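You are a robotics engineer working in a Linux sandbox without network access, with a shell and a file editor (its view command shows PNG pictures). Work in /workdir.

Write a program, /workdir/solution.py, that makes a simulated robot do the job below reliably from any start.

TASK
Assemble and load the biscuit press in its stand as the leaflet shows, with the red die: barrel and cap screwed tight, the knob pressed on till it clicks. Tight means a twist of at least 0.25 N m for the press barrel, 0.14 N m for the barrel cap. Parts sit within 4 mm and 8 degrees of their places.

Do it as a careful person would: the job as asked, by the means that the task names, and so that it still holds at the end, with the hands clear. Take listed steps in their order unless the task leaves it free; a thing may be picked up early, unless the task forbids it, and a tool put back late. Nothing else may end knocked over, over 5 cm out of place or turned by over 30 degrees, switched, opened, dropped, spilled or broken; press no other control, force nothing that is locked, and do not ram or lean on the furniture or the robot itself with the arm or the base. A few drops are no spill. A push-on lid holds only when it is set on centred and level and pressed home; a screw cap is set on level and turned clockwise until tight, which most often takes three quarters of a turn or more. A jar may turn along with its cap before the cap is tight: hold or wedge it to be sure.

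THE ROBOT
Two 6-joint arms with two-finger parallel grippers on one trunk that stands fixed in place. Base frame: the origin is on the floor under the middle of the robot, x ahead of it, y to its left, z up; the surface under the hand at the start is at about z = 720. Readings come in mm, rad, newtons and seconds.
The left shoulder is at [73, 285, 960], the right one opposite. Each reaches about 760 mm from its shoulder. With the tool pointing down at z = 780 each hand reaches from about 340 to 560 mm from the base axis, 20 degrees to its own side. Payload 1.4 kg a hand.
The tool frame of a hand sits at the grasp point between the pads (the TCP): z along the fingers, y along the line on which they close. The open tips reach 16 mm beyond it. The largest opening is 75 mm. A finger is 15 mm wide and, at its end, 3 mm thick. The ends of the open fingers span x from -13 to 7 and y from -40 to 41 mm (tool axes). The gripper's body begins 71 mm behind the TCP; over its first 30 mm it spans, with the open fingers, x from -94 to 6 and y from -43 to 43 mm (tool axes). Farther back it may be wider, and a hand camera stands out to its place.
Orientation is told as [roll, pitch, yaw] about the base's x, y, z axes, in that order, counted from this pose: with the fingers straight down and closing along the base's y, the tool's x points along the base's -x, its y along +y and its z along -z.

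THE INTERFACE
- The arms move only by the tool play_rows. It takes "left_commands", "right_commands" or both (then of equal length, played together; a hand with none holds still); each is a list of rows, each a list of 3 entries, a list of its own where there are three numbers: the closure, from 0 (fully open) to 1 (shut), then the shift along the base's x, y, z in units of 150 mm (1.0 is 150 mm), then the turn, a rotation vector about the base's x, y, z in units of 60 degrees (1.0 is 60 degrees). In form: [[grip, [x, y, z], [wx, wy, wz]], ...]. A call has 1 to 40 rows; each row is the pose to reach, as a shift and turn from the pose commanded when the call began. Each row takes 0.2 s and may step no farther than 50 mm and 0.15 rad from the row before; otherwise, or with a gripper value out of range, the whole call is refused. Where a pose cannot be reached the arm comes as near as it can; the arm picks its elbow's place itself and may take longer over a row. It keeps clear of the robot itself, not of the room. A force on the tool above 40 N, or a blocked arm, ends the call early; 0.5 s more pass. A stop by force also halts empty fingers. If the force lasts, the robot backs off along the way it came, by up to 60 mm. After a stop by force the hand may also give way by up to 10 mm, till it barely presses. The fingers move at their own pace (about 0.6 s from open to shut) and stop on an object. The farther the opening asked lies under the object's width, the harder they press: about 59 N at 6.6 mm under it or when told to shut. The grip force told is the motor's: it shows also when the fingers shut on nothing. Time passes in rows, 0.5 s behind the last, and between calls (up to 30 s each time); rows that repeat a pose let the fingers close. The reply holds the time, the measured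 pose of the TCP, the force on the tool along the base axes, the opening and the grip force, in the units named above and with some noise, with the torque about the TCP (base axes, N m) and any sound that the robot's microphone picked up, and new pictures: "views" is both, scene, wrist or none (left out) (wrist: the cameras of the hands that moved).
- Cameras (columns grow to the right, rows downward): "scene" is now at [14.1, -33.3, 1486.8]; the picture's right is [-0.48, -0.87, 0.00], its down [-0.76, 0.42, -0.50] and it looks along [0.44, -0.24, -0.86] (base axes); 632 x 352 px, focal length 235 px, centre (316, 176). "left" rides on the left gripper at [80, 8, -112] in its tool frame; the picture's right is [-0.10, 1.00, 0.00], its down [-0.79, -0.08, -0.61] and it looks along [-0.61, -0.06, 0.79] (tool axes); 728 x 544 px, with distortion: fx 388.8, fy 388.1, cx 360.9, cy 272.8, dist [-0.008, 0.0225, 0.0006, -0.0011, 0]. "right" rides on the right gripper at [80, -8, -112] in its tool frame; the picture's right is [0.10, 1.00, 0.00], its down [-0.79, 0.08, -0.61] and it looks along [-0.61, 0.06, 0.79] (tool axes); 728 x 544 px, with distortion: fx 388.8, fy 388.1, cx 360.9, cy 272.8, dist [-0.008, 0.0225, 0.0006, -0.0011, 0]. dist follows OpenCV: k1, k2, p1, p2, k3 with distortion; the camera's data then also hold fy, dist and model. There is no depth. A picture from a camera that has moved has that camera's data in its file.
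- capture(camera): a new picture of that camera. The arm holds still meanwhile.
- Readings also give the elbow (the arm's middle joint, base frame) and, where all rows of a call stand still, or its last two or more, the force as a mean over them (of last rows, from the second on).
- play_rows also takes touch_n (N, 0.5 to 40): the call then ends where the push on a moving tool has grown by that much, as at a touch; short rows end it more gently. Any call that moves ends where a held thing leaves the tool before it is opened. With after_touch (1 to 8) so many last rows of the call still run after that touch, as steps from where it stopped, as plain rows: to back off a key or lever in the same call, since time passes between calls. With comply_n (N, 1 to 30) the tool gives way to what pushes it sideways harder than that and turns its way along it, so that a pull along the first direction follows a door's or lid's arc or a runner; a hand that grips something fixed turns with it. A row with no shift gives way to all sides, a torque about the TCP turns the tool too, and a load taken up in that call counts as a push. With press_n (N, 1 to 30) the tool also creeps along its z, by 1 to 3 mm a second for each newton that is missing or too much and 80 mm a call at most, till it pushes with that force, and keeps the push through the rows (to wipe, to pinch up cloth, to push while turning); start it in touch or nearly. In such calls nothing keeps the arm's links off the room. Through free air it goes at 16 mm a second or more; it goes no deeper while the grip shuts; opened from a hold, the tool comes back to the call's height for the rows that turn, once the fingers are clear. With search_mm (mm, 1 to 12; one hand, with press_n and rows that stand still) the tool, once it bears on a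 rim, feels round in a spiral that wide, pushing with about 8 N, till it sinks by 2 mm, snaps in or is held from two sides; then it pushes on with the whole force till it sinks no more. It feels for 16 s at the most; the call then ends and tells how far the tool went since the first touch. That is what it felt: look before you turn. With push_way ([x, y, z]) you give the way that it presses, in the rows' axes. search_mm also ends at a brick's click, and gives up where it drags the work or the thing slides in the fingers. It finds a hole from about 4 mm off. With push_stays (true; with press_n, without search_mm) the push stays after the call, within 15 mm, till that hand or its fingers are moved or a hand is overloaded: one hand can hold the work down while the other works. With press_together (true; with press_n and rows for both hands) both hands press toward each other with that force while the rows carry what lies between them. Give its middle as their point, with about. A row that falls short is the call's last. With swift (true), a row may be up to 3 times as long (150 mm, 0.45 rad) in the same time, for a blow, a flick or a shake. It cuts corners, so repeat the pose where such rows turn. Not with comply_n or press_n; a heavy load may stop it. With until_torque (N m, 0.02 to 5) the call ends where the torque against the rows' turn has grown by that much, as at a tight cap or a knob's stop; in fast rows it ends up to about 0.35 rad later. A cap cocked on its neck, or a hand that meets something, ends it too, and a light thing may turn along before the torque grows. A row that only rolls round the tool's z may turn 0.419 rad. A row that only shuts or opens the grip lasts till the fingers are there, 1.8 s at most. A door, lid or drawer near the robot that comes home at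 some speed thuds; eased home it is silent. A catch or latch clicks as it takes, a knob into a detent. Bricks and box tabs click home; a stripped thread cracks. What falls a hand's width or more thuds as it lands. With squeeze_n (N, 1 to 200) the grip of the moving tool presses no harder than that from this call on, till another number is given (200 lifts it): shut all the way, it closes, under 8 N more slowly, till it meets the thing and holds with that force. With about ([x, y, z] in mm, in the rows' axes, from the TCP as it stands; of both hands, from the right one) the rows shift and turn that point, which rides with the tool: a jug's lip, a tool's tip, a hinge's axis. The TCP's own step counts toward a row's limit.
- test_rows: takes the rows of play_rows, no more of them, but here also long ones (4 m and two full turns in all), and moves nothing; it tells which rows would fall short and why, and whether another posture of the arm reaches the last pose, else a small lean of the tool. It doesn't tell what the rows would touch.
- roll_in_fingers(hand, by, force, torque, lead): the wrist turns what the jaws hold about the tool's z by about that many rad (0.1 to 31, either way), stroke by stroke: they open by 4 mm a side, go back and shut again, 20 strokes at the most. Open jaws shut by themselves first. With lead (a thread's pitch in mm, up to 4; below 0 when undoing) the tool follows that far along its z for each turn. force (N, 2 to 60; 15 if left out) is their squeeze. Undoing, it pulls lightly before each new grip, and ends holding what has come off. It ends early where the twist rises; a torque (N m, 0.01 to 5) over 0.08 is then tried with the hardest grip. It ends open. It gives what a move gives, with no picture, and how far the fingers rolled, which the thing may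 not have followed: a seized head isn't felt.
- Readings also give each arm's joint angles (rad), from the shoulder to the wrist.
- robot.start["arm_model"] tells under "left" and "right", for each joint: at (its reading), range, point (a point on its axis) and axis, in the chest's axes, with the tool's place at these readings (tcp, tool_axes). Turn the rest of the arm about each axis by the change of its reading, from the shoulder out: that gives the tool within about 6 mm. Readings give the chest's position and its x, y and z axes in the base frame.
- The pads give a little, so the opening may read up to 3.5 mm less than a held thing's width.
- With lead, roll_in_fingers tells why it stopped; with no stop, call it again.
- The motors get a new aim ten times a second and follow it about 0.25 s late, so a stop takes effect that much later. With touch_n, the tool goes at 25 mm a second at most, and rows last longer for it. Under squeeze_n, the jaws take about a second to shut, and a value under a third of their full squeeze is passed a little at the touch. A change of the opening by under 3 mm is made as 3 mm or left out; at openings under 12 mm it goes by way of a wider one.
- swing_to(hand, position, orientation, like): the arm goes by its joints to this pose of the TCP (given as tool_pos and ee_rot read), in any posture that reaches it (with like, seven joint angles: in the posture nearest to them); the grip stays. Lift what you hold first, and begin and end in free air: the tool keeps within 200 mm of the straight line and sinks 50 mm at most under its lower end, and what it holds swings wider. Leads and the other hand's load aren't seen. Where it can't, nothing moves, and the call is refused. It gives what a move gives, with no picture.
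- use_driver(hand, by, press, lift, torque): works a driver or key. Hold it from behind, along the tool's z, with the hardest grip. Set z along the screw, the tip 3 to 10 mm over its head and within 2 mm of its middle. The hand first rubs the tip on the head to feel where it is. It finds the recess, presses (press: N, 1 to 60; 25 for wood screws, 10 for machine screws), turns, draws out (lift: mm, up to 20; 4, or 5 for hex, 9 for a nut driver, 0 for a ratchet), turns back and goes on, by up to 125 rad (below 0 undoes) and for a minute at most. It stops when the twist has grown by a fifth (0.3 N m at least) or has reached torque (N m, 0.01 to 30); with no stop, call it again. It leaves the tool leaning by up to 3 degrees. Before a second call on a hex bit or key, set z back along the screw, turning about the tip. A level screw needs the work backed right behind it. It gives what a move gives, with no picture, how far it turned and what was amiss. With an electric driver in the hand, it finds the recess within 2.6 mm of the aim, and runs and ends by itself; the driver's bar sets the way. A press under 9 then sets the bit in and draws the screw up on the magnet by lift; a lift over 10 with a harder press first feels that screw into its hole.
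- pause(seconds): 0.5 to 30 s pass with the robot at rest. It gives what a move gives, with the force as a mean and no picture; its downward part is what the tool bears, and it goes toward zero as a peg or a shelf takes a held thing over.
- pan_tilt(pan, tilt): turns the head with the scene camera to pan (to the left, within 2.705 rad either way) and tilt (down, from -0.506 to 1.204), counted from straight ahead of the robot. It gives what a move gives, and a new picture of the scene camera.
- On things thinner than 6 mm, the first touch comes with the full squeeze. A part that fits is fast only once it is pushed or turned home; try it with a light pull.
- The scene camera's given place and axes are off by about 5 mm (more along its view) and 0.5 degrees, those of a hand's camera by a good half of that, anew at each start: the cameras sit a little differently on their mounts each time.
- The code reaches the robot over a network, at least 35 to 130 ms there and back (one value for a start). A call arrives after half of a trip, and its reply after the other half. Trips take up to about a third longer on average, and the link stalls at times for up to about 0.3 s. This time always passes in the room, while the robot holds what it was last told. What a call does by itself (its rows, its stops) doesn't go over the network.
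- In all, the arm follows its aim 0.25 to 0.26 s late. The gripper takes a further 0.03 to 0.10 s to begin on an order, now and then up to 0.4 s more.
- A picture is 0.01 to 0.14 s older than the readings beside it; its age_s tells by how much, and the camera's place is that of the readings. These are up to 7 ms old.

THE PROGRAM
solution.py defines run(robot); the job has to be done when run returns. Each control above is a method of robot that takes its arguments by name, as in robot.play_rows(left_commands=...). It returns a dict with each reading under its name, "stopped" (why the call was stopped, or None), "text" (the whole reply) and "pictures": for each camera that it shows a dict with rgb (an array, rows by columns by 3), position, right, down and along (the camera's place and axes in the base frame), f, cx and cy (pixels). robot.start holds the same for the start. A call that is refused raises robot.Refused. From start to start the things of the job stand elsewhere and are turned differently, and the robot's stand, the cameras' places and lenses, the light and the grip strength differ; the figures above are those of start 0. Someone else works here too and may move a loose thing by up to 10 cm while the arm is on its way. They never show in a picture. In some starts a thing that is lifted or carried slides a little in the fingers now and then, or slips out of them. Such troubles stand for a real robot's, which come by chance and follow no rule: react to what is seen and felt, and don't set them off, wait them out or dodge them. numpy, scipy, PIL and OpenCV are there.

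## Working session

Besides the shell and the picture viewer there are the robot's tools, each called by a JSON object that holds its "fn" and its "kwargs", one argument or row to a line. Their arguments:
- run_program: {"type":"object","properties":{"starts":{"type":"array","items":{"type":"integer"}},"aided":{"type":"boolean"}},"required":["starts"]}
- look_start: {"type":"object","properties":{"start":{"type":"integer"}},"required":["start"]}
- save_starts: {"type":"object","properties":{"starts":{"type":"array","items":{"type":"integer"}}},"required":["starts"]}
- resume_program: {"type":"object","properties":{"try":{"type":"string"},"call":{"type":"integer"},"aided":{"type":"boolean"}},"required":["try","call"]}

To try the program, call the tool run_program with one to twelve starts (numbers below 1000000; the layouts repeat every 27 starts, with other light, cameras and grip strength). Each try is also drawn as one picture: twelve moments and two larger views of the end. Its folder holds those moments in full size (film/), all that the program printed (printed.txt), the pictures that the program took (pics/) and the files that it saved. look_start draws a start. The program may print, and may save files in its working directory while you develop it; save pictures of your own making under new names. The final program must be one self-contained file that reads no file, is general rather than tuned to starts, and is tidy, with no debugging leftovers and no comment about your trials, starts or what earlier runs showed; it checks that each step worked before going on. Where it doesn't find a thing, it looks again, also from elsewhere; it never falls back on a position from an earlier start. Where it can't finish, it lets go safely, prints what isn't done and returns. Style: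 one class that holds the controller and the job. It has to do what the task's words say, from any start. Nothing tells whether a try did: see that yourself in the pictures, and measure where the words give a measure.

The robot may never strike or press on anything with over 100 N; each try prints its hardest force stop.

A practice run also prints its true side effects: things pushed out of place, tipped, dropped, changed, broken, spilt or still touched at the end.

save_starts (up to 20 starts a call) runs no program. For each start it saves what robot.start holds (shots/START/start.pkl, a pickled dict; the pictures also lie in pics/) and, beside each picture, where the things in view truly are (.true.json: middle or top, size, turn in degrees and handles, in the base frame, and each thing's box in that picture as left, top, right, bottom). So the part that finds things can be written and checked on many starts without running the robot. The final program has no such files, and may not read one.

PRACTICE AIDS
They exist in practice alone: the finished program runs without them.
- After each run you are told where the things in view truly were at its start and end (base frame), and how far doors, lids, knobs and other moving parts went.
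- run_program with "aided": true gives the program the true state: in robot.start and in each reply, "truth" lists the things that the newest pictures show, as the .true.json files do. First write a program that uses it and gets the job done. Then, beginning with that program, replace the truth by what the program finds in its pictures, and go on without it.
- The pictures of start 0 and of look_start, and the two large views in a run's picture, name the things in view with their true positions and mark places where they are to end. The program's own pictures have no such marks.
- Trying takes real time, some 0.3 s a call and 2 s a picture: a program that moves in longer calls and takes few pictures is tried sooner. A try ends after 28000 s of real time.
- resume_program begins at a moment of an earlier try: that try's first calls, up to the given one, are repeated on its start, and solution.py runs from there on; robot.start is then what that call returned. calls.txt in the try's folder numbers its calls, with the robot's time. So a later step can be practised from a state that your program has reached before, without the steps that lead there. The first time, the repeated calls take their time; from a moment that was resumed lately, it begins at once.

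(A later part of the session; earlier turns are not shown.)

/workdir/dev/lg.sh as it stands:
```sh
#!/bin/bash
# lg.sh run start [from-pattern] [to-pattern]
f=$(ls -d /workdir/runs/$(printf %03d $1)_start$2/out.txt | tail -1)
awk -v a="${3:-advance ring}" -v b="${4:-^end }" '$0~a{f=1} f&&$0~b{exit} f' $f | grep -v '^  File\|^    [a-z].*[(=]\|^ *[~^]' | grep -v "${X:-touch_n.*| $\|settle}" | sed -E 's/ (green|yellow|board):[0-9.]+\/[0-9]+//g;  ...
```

{"fn": "run_program", "kwargs": {
  "starts": [17,10,5,18,6,15,1,19],
  "aided": true
}}

```text
start 17: the program ran to its end; ended at 1445 s after 600 calls; force stops 0; side effects: none; picture: runs/025_start17/film.png
truly, at the start (base frame, mm): press stand middle [502.0, 87.0, 744.0], turned -72.0 degrees; winged nose ring middle [367.0, 84.0, 742.0], turned 6.0 degrees; flower die middle [371.0, 255.0, 734.0], turned -93.0 degrees; dough log middle [693.0, 56.0, 740.0], turned -91.0 degrees; plunger middle [503.0, -277.0, 763.0], turned 12.0 degrees; press barrel middle [474.0, 318.0, 757.0], turned -1.0 degrees; barrel cap middle [382.0, -93.0, 739.0], turned 96.0 degrees; plunger knob middle [620.0, -112.0, 744.0], turned 38.0 degrees; clover die middle [505.0, 248.0, 734.0], turned -89.0 degrees; white prep board middle [504.0, -17.0, 725.0], turned -89.0 degrees; ring die middle [585.0, 225.0, 734.0], turned -89.0 degrees
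truly, at the end (base frame, mm): press stand middle [503.0, 87.0, 744.0], turned -72.0 degrees; winged nose ring middle [503.0, 87.0, 758.0], turned 107.0 degrees; plunger middle [503.0, 87.0, 862.0], turned 22.0 degrees; press barrel middle [503.0, 87.0, 809.0], turned 47.0 degrees; barrel cap middle [503.0, 87.0, 857.0], turned -97.0 degrees; plunger knob middle [503.0, 87.0, 898.0], turned 19.0 degrees; sugared doughnut middle [528.0, -569.0, 888.0]; clover die middle [505.0, 248.0, 734.0], turned -89.0 degrees; sugared doughnut middle [620.0, -571.0, 888.0]; doughnut tray middle [575.0, -630.0, 878.0], turned -90.0 degrees; cooking apple middle [471.0, -524.0, 666.0], turned -8.0 degrees; sugared doughnut middle [530.0, -688.0, 888.0]; ring die middle [585.0, 224.0, 734.0], turned -89.0 degrees
truly, parts that move: pasta roller crank turns from 0 (shut) to 360 (open) degrees: -0 at the start, -0 to -0 on the way, -0 at the end; cooking apple basket slides from 0 (shut) to 250 (open) mm: 0 at the start, 0 to 0 on the way, 0 at the end

start 10: the program ran to its end; ended at 1161 s after 474 calls; force stops 0; side effects: none; picture: runs/025_start10/film.png
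truly, at the start (base frame, mm): press stand middle [370.0, -17.0, 744.0], turned -30.0 degrees; winged nose ring middle [386.0, 209.0, 742.0], turned 98.0 degrees; flower die middle [342.0, 314.0, 734.0], turned 95.0 degrees; dough log middle [643.0, -239.0, 740.0], turned 93.0 degrees; plunger middle [404.0, -213.0, 763.0], turned -173.0 degrees; press barrel middle [611.0, -135.0, 754.0], turned 20.0 degrees; barrel cap middle [548.0, 13.0, 739.0], turned -55.0 degrees; plunger knob middle [482.0, -151.0, 744.0], turned 45.0 degrees; clover die middle [460.0, 265.0, 734.0], turned -90.0 degrees; sugared doughnut middle [478.0, -569.0, 888.0]; ring die middle [540.0, 240.0, 734.0], turned -90.0 degrees; white prep board middle [455.0, 0.0, 725.0], turned -90.0 degrees; sugared doughnut middle [480.0, -688.0, 888.0]; doughnut tray middle [525.0, -630.0, 878.0], turned -90.0 degrees; sugared doughnut middle [570.0, -571.0, 888.0]; cooking apple middle [421.0, -524.0, 666.0], turned -8.0 degrees
truly, at the end (base frame, mm): press stand middle [370.0, -17.0, 744.0], turned -31.0 degrees; winged nose ring middle [370.0, -17.0, 758.0], turned -31.0 degrees; plunger middle [370.0, -17.0, 862.0], turned -70.0 degrees; press barrel middle [370.0, -17.0, 809.0], turned -114.0 degrees; barrel cap middle [370.0, -17.0, 857.0], turned 100.0 degrees; plunger knob middle [370.0, -17.0, 898.0], turned 109.0 degrees; sugared doughnut middle [478.0, -569.0, 888.0]; clover die middle [460.0, 265.0, 734.0], turned -90.0 degrees; sugared doughnut middle [570.0, -571.0, 888.0]; doughnut tray middle [525.0, -630.0, 878.0], turned -90.0 degrees; sugared doughnut middle [480.0, -688.0, 888.0]; ring die middle [540.0, 240.0, 734.0], turned -90.0 degrees; cooking apple middle [421.0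, -524.0, 666.0], turned -8.0 degrees; cooking apple middle [429.0, -617.0, 666.0], turned -29.0 degrees; cooking apple middle [535.0, -517.0, 666.0], turned 2.0 degrees
truly, parts that move: pasta roller crank turns from 0 (shut) to 360 (open) degrees: -0 at the start, -0 to -0 on the way, -0 at the end; pasta roller front roll turns from 0 (shut) to 360 (open) degrees: 0 at the start, 0 to 0 on the way, 0 at the end; cooking apple basket slides from 0 (shut) to 250 (open) mm: 0 at the start, 0 to 0 on the way, 0 at the end

start 5: the program ran to its end; ended at 893 s after 387 calls; force stops 0; side effects: press dough on the floor; picture: runs/025_start5/film.png
truly, at the start (base frame, mm): press stand middle [450.0, 0.0, 744.0], turned -105.0 degrees; winged nose ring middle [268.0, 139.0, 741.0], turned 87.0 degrees; flower die middle [270.0, 308.0, 734.0], turned -82.0 degrees; dough log middle [512.0, -272.0, 765.0], turned 65.0 degrees; plunger middle [445.0, -216.0, 763.0], turned 95.0 degrees; press barrel middle [449.0, 228.0, 757.0], turned -8.0 degrees; barrel cap middle [309.0, -87.0, 739.0], turned -113.0 degrees; plunger knob middle [375.0, -176.0, 744.0], turned 22.0 degrees; sugared doughnut middle [428.0, -519.0, 888.0]; sugared doughnut middle [430.0, -638.0, 888.0]; white prep board middle [415.0, 55.0, 725.0], turned -88.0 degrees; doughnut tray middle [475.0, -580.0, 878.0], turned -90.0 degrees; sugared doughnut middle [520.0, -521.0, 888.0]; clover die middle [411.0, 320.0, 734.0], turned -88.0 degrees; sugared doughnut middle [521.0, -638.0, 888.0]; ring die middle [491.0, 298.0, 734.0], turned -88.0 degrees
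truly, at the end (base frame, mm): press stand middle [450.0, 1.0, 744.0], turned -105.0 degrees; winged nose ring middle [450.0, 1.0, 758.0], turned 74.0 degrees; plunger middle [445.0, -216.0, 763.0], turned 95.0 degrees; press barrel middle [450.0, 1.0, 809.0], turned -109.0 degrees; barrel cap middle [309.0, -87.0, 739.0], turned -113.0 degrees; plunger knob middle [375.0, -176.0, 744.0], turned 22.0 degrees; sugared doughnut middle [428.0, -519.0, 888.0]; clover die middle [411.0, 320.0, 734.0], turned -88.0 degrees; sugared doughnut middle [520.0, -521.0, 888.0]; doughnut tray middle [475.0, -580.0, 878.0], turned -90.0 degrees; sugared doughnut middle [430.0, -638.0, 888.0]; ring die middle [491.0, 298.0, 734.0], turned -88.0 degrees; cooking apple middle [371.0, -474.0, 666.0], turned -8.0 degrees; sugared doughnut middle [521.0, -638.0, 888.0]; cooking apple middle [379.0, -567.0, 666.0], turned -29.0 degrees; cooking apple middle [485.0, -467.0, 666.0], turned 2.0 degrees
truly, parts that move: pasta roller crank turns from 0 (shut) to 360 (open) degrees: -0 at the start, -0 to -0 on the way, -0 at the end; cooking apple basket slides from 0 (shut) to 250 (open) mm: 0 at the start, 0 to 0 on the way, 0 at the end
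Not fitted: dough, plunger, cap, knob (the dough was not found).

start 18: the program crashed; ended at 1776 s after 804 calls; force stops 1, the hardest at 54 N; side effects: none; picture: runs/025_start18/film.png
truly, at the start (base frame, mm): press stand middle [477.0, -75.0, 744.0], turned -120.0 degrees; winged nose ring middle [412.0, 346.0, 742.0], turned -166.0 degrees; flower die middle [372.0, 216.0, 734.0], turned 43.0 degrees; dough log middle [466.0, -291.0, 765.0], turned -77.0 degrees; plunger middle [539.0, -341.0, 763.0], turned -82.0 degrees; press barrel middle [483.0, 97.0, 757.0], turned 173.0 degrees; barrel cap middle [364.0, 132.0, 739.0], turned 94.0 degrees; plunger knob middle [357.0, -251.0, 744.0], turned 128.0 degrees; white prep board middle [468.0, 2.0, 725.0], turned -91.0 degrees; clover die middle [479.0, 266.0, 734.0], turned -91.0 degrees; ring die middle [559.0, 240.0, 734.0], turned -91.0 degrees
truly, at the end (base frame, mm): press stand middle [438.0, -54.0, 785.0], turned -114.0 degrees; winged nose ring middle [407.0, -43.0, 778.0], turned -95.0 degrees; plunger middle [308.0, -37.0, 748.0], turned -104.0 degrees; press barrel middle [358.0, -40.0, 763.0], turned -105.0 degrees; barrel cap middle [313.0, -38.0, 750.0], turned -108.0 degrees; plunger knob middle [398.0, 29.0, 746.0], turned 99.0 degrees; clover die middle [485.0, 260.0, 734.0], turned -91.0 degrees; cooking apple middle [421.0, -524.0, 666.0], turned -8.0 degrees; ring die middle [564.0, 235.0, 734.0], turned -91.0 degrees; white prep board middle [477.0, -5.0, 725.0], turned -91.0 degrees; doughnut tray middle [525.0, -630.0, 878.0], turned -90.0 degrees; cooking apple middle [535.0, -517.0, 666.0], turned 2.0 degrees
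truly, parts that move: pasta roller crank turns from 0 (shut) to 360 (open) degrees: -0 at the start, -0 to -0 on the way, -0 at the end; cooking apple basket slides from 0 (shut) to 250 (open) mm: 0 at the start, 0 to 0 on the way, 0 at the end
Not fitted: knob (the stand was not found).

  File "solution.py", line 1136, in clearance
    solids = [(MODELS[name], self.world(name), FLOOR_BONUS if name == "board" else self.slack)
                             ~~~~~~~~~~^^^^^^
  File "solution.py", line 849, in world
    return self.chain(name)[0]
           ~~~~~~~~~~^^^^^^
  File "solution.py", line 844, in chain
    base, links = self.chain(self.parents[name]) if self.parents[name] else (pose(), [])
                  ~~~~~~~~~~^^^^^^^^^^^^^^^^^^^^
  File "solution.py", line 845, in chain
    frame = base @ self.frames[name]
                   ~~~~~~~~~~~^^^^^^
KeyError: 'stand'

Traceback (most recent call last):
  File "solution.py", line 1976, in run
    finally: finish(b)
             ~~~~~~^^^
  File "solution.py", line 1956, in finish
    for n in b.things(): log('end', n, b.parents[n], brief(b.world(n) @ pose(MODELS[n].centre)), brief(b.frames[n]))
                                                           ~~~~~~~^^^
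  File "solution.py", line 849, in world
    return self.chain(name)[0]
           ~~~~~~~~~~^^^^^^
  File "solution.py", line 844, in chain
    base, links = self.chain(self.parents[name]) if self.parents[name] else (pose(), [])
                  ~~~~~~~~~~^^^^^^^^^^^^^^^^^^^^
  File "solution.py", line 845, in chain
    frame = base @ self.frames[name]
                   ~~~~~~~~~~~^^^^^^
KeyError: 'stand'

start 6: the program ran to its end; ended at 1147 s after 476 calls; force stops 0; side effects: none; picture: runs/025_start6/film.png
truly, at the start (base frame, mm): press stand middle [637.0, -131.0, 744.0], turned -167.0 degrees; winged nose ring middle [434.0, -101.0, 742.0], turned -38.0 degrees; flower die middle [374.0, 193.0, 734.0], turned 148.0 degrees; dough log middle [636.0, -259.0, 765.0], turned 38.0 degrees; plunger middle [525.0, -258.0, 763.0], turned 72.0 degrees; press barrel middle [487.0, 2.0, 757.0], turned -27.0 degrees; barrel cap middle [393.0, 76.0, 739.0], turned 103.0 degrees; plunger knob middle [402.0, -249.0, 744.0], turned -171.0 degrees; white prep board middle [512.0, 51.0, 725.0], turned -92.0 degrees; clover die middle [527.0, 316.0, 734.0], turned -92.0 degrees; ring die middle [606.0, 288.0, 734.0], turned -92.0 degrees; sugared doughnut middle [528.0, -519.0, 888.0]
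truly, at the end (base frame, mm): press stand middle [638.0, -131.0, 744.0], turned -168.0 degrees; winged nose ring middle [638.0, -131.0, 758.0], turned 12.0 degrees; plunger middle [639.0, -131.0, 862.0], turned 67.0 degrees; press barrel middle [638.0, -131.0, 809.0], turned 98.0 degrees; barrel cap middle [638.0, -131.0, 857.0], turned -121.0 degrees; plunger knob middle [639.0, -131.0, 898.0], turned -120.0 degrees; sugared doughnut middle [528.0, -519.0, 888.0]; clover die middle [527.0, 316.0, 734.0], turned -92.0 degrees; doughnut tray middle [575.0, -580.0, 878.0], turned -90.0 degrees; sugared doughnut middle [620.0, -521.0, 888.0]; cooking apple middle [471.0, -474.0, 666.0], turned -8.0 degrees; ring die middle [606.0, 288.0, 734.0], turned -92.0 degrees; cooking apple middle [479.0, -567.0, 666.0], turned -29.0 degrees; sugared doughnut middle [621.0, -638.0, 888.0]
truly, parts that move: pasta roller crank turns from 0 (shut) to 360 (open) degrees: -0 at the start, -0 to -0 on the way, -0 at the end; cooking apple basket slides from 0 (shut) to 250 (open) mm: 0 at the start, 0 to 0 on the way, 0 at the end; pasta roller front roll turns from 0 (shut) to 360 (open) degrees: 0 at the start, 0 to 0 on the way, 0 at the end

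start 15: the program ran to its end; ended at 978 s after 392 calls; force stops 0; side effects: none; picture: runs/025_start15/film.png
truly, at the start (base frame, mm): press stand middle [398.0, 63.0, 744.0], turned -116.0 degrees; winged nose ring middle [356.0, 408.0, 742.0], turned 40.0 degrees; flower die middle [315.0, 240.0, 733.0], turned 8.0 degrees; dough log middle [534.0, 197.0, 765.0], turned 58.0 degrees; plunger middle [548.0, -227.0, 758.0], turned 52.0 degrees; press barrel middle [401.0, 270.0, 757.0], turned 82.0 degrees; barrel cap middle [420.0, -184.0, 739.0], turned 139.0 degrees; plunger knob middle [563.0, 29.0, 744.0], turned -32.0 degrees; white prep board middle [457.0, 155.0, 725.0], turned -91.0 degrees; sugared doughnut middle [478.0, -419.0, 888.0]; sugared doughnut middle [570.0, -421.0, 888.0]; clover die middle [469.0, 420.0, 734.0], turned -91.0 degrees; doughnut tray middle [525.0, -480.0, 878.0], turned -90.0 degrees; ring die middle [548.0, 393.0, 734.0], turned -91.0 degrees; cooking apple middle [421.0, -374.0, 666.0], turned -8.0 degrees; sugared doughnut middle [480.0, -538.0, 888.0]
truly, at the end (base frame, mm): press stand middle [398.0, 64.0, 744.0], turned -117.0 degrees; winged nose ring middle [398.0, 64.0, 758.0], turned -117.0 degrees; plunger middle [398.0, 64.0, 862.0], turned -131.0 degrees; press barrel middle [398.0, 64.0, 809.0], turned -49.0 degrees; barrel cap middle [398.0, 64.0, 857.0], turned -9.0 degrees; plunger knob middle [398.0, 64.0, 898.0], turned -34.0 degrees; sugared doughnut middle [478.0, -419.0, 888.0]; sugared doughnut middle [480.0, -538.0, 888.0]; doughnut tray middle [525.0, -480.0, 878.0], turned -90.0 degrees; clover die middle [469.0, 420.0, 734.0], turned -91.0 degrees; sugared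 doughnut middle [570.0, -421.0, 888.0]; sugared doughnut middle [571.0, -538.0, 888.0]; ring die middle [548.0, 393.0, 734.0], turned -91.0 degrees; cooking apple middle [421.0, -374.0, 666.0], turned -8.0 degrees; white prep board middle [457.0, 155.0, 725.0], turned -91.0 degrees; cooking apple middle [429.0, -467.0, 666.0], turned -29.0 degrees
truly, parts that move: pasta roller crank turns from 0 (shut) to 360 (open) degrees: -0 at the start, -0 to -0 on the way, -0 at the end; cooking apple basket slides from 0 (shut) to 250 (open) mm: 0 at the start, 0 to 0 on the way, 0 at the end

start 1: the program ran to its end; ended at 544 s after 195 calls; force stops 0; side effects: press barrel on the floor; picture: runs/025_start1/film.png
truly, at the start (base frame, mm): press stand middle [296.0, -8.0, 744.0], turned -167.0 degrees; winged nose ring middle [313.0, 127.0, 742.0], turned -9.0 degrees; flower die middle [426.0, 102.0, 734.0], turned -98.0 degrees; dough log middle [467.0, 23.0, 765.0], turned -104.0 degrees; plunger middle [304.0, -336.0, 763.0], turned 12.0 degrees; press barrel middle [196.0, 217.0, 751.0], turned -117.0 degrees; barrel cap middle [217.0, -135.0, 738.0], turned -98.0 degrees; plunger knob middle [500.0, -329.0, 744.0], turned -105.0 degrees; clover die middle [360.0, 222.0, 734.0], turned -89.0 degrees; ring die middle [441.0, 199.0, 734.0], turned -89.0 degrees; sugared doughnut middle [378.0, -619.0, 888.0]; white prep board middle [361.0, -43.0, 725.0], turned -89.0 degrees; sugared doughnut middle [470.0, -621.0, 888.0]; pasta roller crank middle [703.0, -295.0, 928.0], turned to -0.0 degrees (shut 0.0, open 360.0); doughnut tray middle [425.0, -680.0, 878.0], turned -90.0 degrees; cooking apple middle [321.0, -574.0, 666.0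], turned -8.0 degrees
truly, at the end (base frame, mm): press stand middle [296.0, -8.0, 744.0], turned -167.0 degrees; winged nose ring middle [296.0, -8.0, 758.0], turned 12.0 degrees; flower die middle [296.0, -7.0, 754.0], turned -125.0 degrees; dough log middle [467.0, 23.0, 765.0], turned -104.0 degrees; plunger middle [304.0, -336.0, 763.0], turned 12.0 degrees; press barrel middle [118.0, 1192.0, 27.0], turned -13.0 degrees; barrel cap middle [217.0, -135.0, 738.0], turned -99.0 degrees; plunger knob middle [500.0, -329.0, 744.0], turned -105.0 degrees; sugared doughnut middle [378.0, -619.0, 888.0]; clover die middle [360.0, 222.0, 734.0], turned -89.0 degrees; ring die middle [441.0, 199.0, 734.0], turned -89.0 degrees; doughnut tray middle [425.0, -680.0, 878.0], turned -90.0 degrees; sugared doughnut middle [380.0, -738.0, 888.0]; cooking apple middle [321.0, -574.0, 666.0], turned -8.0 degrees; cooking apple middle [435.0, -567.0, 666.0], turned 2.0 degrees; sugared doughnut middle [471.0, -738.0, 888.0]
truly, parts that move: pasta roller crank turns from 0 (shut) to 360 (open) degrees: -0 at the start, -0 to -0 on the way, -0 at the end
Not fitted: barrel, dough, plunger, cap, knob (the barrel was not found).

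start 19: the program ran to its end; ended at 1088 s after 453 calls; force stops 0; side effects: none; picture: runs/025_start19/film.png
truly, at the start (base frame, mm): press stand middle [481.0, 103.0, 744.0], turned -125.0 degrees; winged nose ring middle [424.0, 355.0, 742.0], turned 177.0 degrees; flower die middle [446.0, 254.0, 734.0], turned -75.0 degrees; dough log middle [505.0, -30.0, 765.0], turned -156.0 degrees; plunger middle [715.0, -251.0, 758.0], turned -158.0 degrees; press barrel middle [679.0, 93.0, 757.0], turned -34.0 degrees; barrel cap middle [546.0, -160.0, 739.0], turned -169.0 degrees; plunger knob middle [440.0, -196.0, 744.0], turned 19.0 degrees; clover die middle [541.0, 300.0, 734.0], turned -88.0 degrees; white prep board middle [546.0, 35.0, 725.0], turned -88.0 degrees; sugared doughnut middle [578.0, -519.0, 888.0]; ring die middle [622.0, 278.0, 734.0], turned -88.0 degrees; sugared doughnut middle [580.0, -638.0, 888.0]; doughnut tray middle [625.0, -580.0, 878.0], turned -90.0 degrees; sugared doughnut middle [670.0, -521.0, 888.0]; cooking apple middle [521.0, -474.0, 666.0], turned -8.0 degrees
truly, at the end (base frame, mm): press stand middle [481.0, 103.0, 744.0], turned -125.0 degrees; winged nose ring middle [482.0, 103.0, 758.0], turned -125.0 degrees; plunger middle [482.0, 103.0, 862.0], turned -124.0 degrees; press barrel middle [482.0, 103.0, 809.0], turned -23.0 degrees; barrel cap middle [482.0, 103.0, 857.0], turned -22.0 degrees; plunger knob middle [482.0, 103.0, 898.0], turned 7.0 degrees; sugared doughnut middle [578.0, -519.0, 888.0]; clover die middle [541.0, 300.0, 734.0], turned -88.0 degrees; sugared doughnut middle [580.0, -638.0, 888.0]; doughnut tray middle [625.0, -580.0, 878.0], turned -90.0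 degrees; cooking apple middle [521.0, -474.0, 666.0], turned -8.0 degrees; sugared doughnut middle [670.0, -521.0, 888.0]
truly, parts that move: pasta roller crank turns from 0 (shut) to 360 (open) degrees: -0 at the start, -0 to -0 on the way, -0 at the end; cooking apple basket slides from 0 (shut) to 250 (open) mm: 0 at the start, 0 to 0 on the way, 0 at the end
```

```bash
cd /workdir/dev; W=170 X='touch_n.*| $\|bear' ./lg.sh 25 1 "secure" "advance ring" | head -30; echo =====; W=170 X='touch_n.*| $\|bear' ./lg.sh 25 5 "advance dough" | head -24
```

```text
#24 t46 secure barrel
#24 t46 plan barrel -> R{hand=left cost=9.74 spots=([286.2  91.9 756.8]<90)} 7.4s
#24 t46 pick barrel R{hand=left cost=9.74 spots=([286.2  91.9 756.8]<90)}
   #27 look left stand:0.65/2 dough:0.96/0 barrel:0.64/0
   #29 look left barrel:0.57/2
   #31 look left barrel:0.51/1
   #33 left 1 {'squeeze_n': 60} F [1.2, 0.7, 0.3] M [0.0, -0.01, 0.02] w 47.9 51.4 | 
   #35 look left die:0.93/0 barrel:0.56/0
#35 t93 set_down left barrel ([286.2  91.9 756.8]<90)
   #37 look left stand:0.87/1 die:0.96/3 dough:0.96/9 barrel:0.73/0
   #45 heard: thud, thud, thud
   #45 look left stand:0.83/1 die:0.95/1 dough:0.81/4 !barrel:0.06/4
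#45 t116 secure barrel
=====
#319 t757 advance dough
#319 t757 plan dough -> R{hand=right cost=2.10 spots=()} 0.3s
#319 t757 pick dough R{hand=right cost=2.10 spots=()}
   #323 look right stand:0.83/2 !dough:0.26/0 plunger:0.88/4
#323 t768 advance dough
#323 t768 locate dough
   #325 look right stand:0.88/2 knob:0.87/2 cap:0.91/2 barrel:0.67/6 ring:0.74/1 plunger:0.74/1
   #327 look right plunger:0.79/4
#327 t776 find dough 2 views 0.55 -> True 0.4s
#327 t776 plan dough -> R{hand=right cost=2.05 spots=()} 0.3s
#327 t776 pick dough R{hand=right cost=2.05 spots=()}
   #329 look right dough:0.79/0 plunger:0.88/0
   #331 look right dough:0.73/0 plunger:0.88/1
   #333 look right dough:0.72/0 plunger:0.91/1
   #335 right 1 {'squeeze_n': 3} F [0.2, 0.3, 0.3] M [0.01, -0.07, 0.02] w 36.6 1.2 | 
   #336 right 4 {} F [2.0, 0.4, 0.9] M [0.0, 0.1, -0.02] w 17.7 0.0 | heard: thud STOP row 4 (right hand): the held thing left the tool
   #336 STOP STOP row 4 (right hand): the held thing left the tool | follow < lift < take < pick < fetch < advance < advance < persist < run < body < run < _run_code < _r
#336 t792 recover STOP row 4 (right hand): the held thing left the tool
   #337 heard: thud, thud, thud
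#339 t797 advance dough
#339 t797 locate dough
   #342 look right stand:0.85/0 knob:0.85/0 cap:0.94/1 barrel:0.63/2 ring:0.71/0 plunger:0.79/0
   #344 look right plunger:0.82/2
#344 t806 find dough 2 views 0.55 -> False 1.1s
```

```bash
cd /workdir/dev; W=150 X='touch_n.*| $\|bear\|look\|until_t\|wind\|advance\|squeeze_n' ./lg.sh 25 18 "secure" | head -120
```

```text
#24 t48 secure barrel
#24 t48 plan ring -> R{hand=left cost=3.19 spots=()} 0.6s
#24 t48 pick ring R{hand=left cost=3.19 spots=()}
#37 t103 insert left ring
#138 t290 enter left ring 3.14 28 -> False 254.0s
#139 t292 set_down left ring
#147 t304 locate barrel
#152 t314 find barrel 2 views 0.55 -> True 4.8s
#152 t314 plan ring -> R{hand=right cost=2.07 spots=()} 0.4s
#152 t314 pick ring R{hand=right cost=2.07 spots=()}
   #162 right 4 {} F [-0.3, -0.1, -0.3] M [0.01, 0.01, -0.01] w 0.0 42.3 | STOP row 4 (right hand): the held thing left the tool
#162 t342 recover STOP row 4 (right hand): the held thing left the tool
#165 t347 locate ring
#171 t356 find ring 2 views 0.55 -> True 3.3s
#171 t356 plan ring -> R{hand=right cost=2.16 spots=()} 0.3s
#171 t356 pick ring R{hand=right cost=2.16 spots=()}
#182 t382 insert right ring
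#287 t574 enter right ring 3.14 28 -> False 255.5s
#288 t576 set_down right ring
#297 t593 plan ring -> R{hand=right cost=2.09 spots=()} 0.3s
#297 t593 pick ring R{hand=right cost=2.09 spots=()}
#310 t622 insert right ring
#318 t642 enter right ring 0.00 28 -> True 8.4s
#322 t647 check_seat right ring 16 0.00
   in_place ring True xy [0.3 0. ] h 16.2 lean 0.1 st[478 -75 744 y-120 t0] ri[478 -74 758 y-119 t0]
#323 t648 plan die -> R{hand=left cost=2.72 spots=()} 0.4s
#323 t648 pick die R{hand=left cost=2.72 spots=()}
#335 t672 insert left die
#358 t718 enter left die 1.31 24.30 -> True 38.4s
#362 t722 check_seat left die 5 1.31
   in_place die True xy [0.4 0.3] h 4.7 lean 0.1 st[478 -75 744 y-120 t0] di[479 -74 754 y41 t0]
#363 t723 plan barrel -> R{hand=left cost=8.69 spots=([406.5  69.  756.8]<90)} 7.1s
#363 t723 pick barrel R{hand=left cost=8.69 spots=([406.5  69.  756.8]<90)}
#374 t748 set_down left barrel ([406.5  69.  756.8]<90)
#383 t768 plan barrel -> R{hand=left cost=3.26 spots=()} 0.3s
#383 t768 pick barrel R{hand=left cost=3.26 spots=()}
#395 t789 insert left barrel
#406 t816 enter left barrel 1.31 24.30 -> True 14.5s
#410 t821 check_seat left barrel 20.50 1.31
   in_place barrel True xy [-0.2  0.6] h 20.9 lean 0.2 st[478 -75 744 y-120 t0] ba[478 -74 816 y79 t0]
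#411 t822 screw barrel
#480 t1048 tighten right barrel -> True 23.0s
#483 t1052 check_seat right barrel 12.21
   in_place barrel True xy [-0.5 -0.7] h 13.8 lean 0.4 st[478 -75 744 y-120 t0] ba[477 -75 809 y-86 t0]
#484 t1053 plan dough -> R{hand=right cost=2.05 spots=()} 0.2s
#484 t1053 pick dough R{hand=right cost=2.05 spots=()}
#497 t1078 insert right dough
#507 t1103 enter right dough 5.76 100 -> True 11.7s
#511 t1110 check_seat right dough 0 5.76
   in_place dough True xy [-0.2  1. ] h -0.5 lean 0.4 st[478 -75 744 y-120 t0] do[477 -73 794 y21 t0]
#512 t1111 plan plunger -> R{hand=right cost=1.60 spots=()} 0.2s
#512 t1111 pick plunger R{hand=right cost=1.60 spots=()}
#523 t1129 insert right plunger
#534 t1154 enter right plunger 4.45 100 -> True 15.6s
#541 t1165 check_seat right plunger 70 4.45
   in_place plunger True xy [-0.  0.] h 70.6 lean 0.2 st[478 -75 744 y-120 t0] pl[477 -75 864 y-62 t1]
#542 t1166 plan cap -> R{hand=right cost=2.45 spots=()} 0.2s
#542 t1166 pick cap R{hand=right cost=2.45 spots=()}
#552 t1182 insert right cap
#562 t1205 enter right cap 2.62 120 -> True 13.8s
#564 t1209 enter right cap 2.62 100 -> True 7.1s
#568 t1214 check_seat right cap 95.50 2.62
   in_place cap True xy [-0.4  0.4] h 95.2 lean 0.5 st[478 -75 744 y-120 t0] ca[477 -74 864 y95 t0]
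#569 t1215 screw cap
#639 t1451 tighten right cap -> True 16.7s
#642 t1455 check_seat right cap 87.71
   in_place cap True xy [-0.4  0.1] h 87.7 lean 0.1 st[478 -75 744 y-120 t0] ca[477 -75 857 y-90 t0]
#643 t1456 shift_plunger
#658 t1480 check_seat right plunger 86.27
#659 t1481 plan knob -> R{hand=right cost=2.80 spots=()} 1.6s
#659 t1481 pick knob R{hand=right cost=2.80 spots=()}
#669 t1499 insert right knob
#682 t1527 brace left [-3.4 12.6  6.9]<95 -> False 33.1s
#686 t1537 shift_plunger
#700 t1563 check_seat left plunger 87.67
#701 t1564 insert right knob
#717 t1595 brace left [-3.4 12.6  6.9]<95 -> True 38.5s
#727 t1617 enter right knob 2.88 66.30 -> True 34.7s
#738 t1636 click_on right -> False 55.8s
#743 t1648 set_down right knob
   #744 right 24 {} F [0.0, 0.8, -0.8] M [0.0, 0.08, 0.02] w 34.3 54.8 | stops so far: 1, the hardest at 54 N STOP row 22 (right hand): the force on t
#744 t1653 recover STOP row 22 (right hand): the force on the tool passed its limit at 54 N (the readings are from after the stop)
#746 t1657 insert right knob
#746 t1657 set_down right knob
#757 t1677 locate stand
#762 t1687 find stand 2 views 0.55 -> False 1.7s
#776 t1712 find stand 8 views 0.40 -> False 7.3s
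#790 t1743 find stand 14 views 0.40 -> False 7.4s
#804 t1776 find stand 20 views 0.40 -> False 8.5s
#804 t1776 withdraw
Traceback (most recent call last):
KeyError: 'stand'
```

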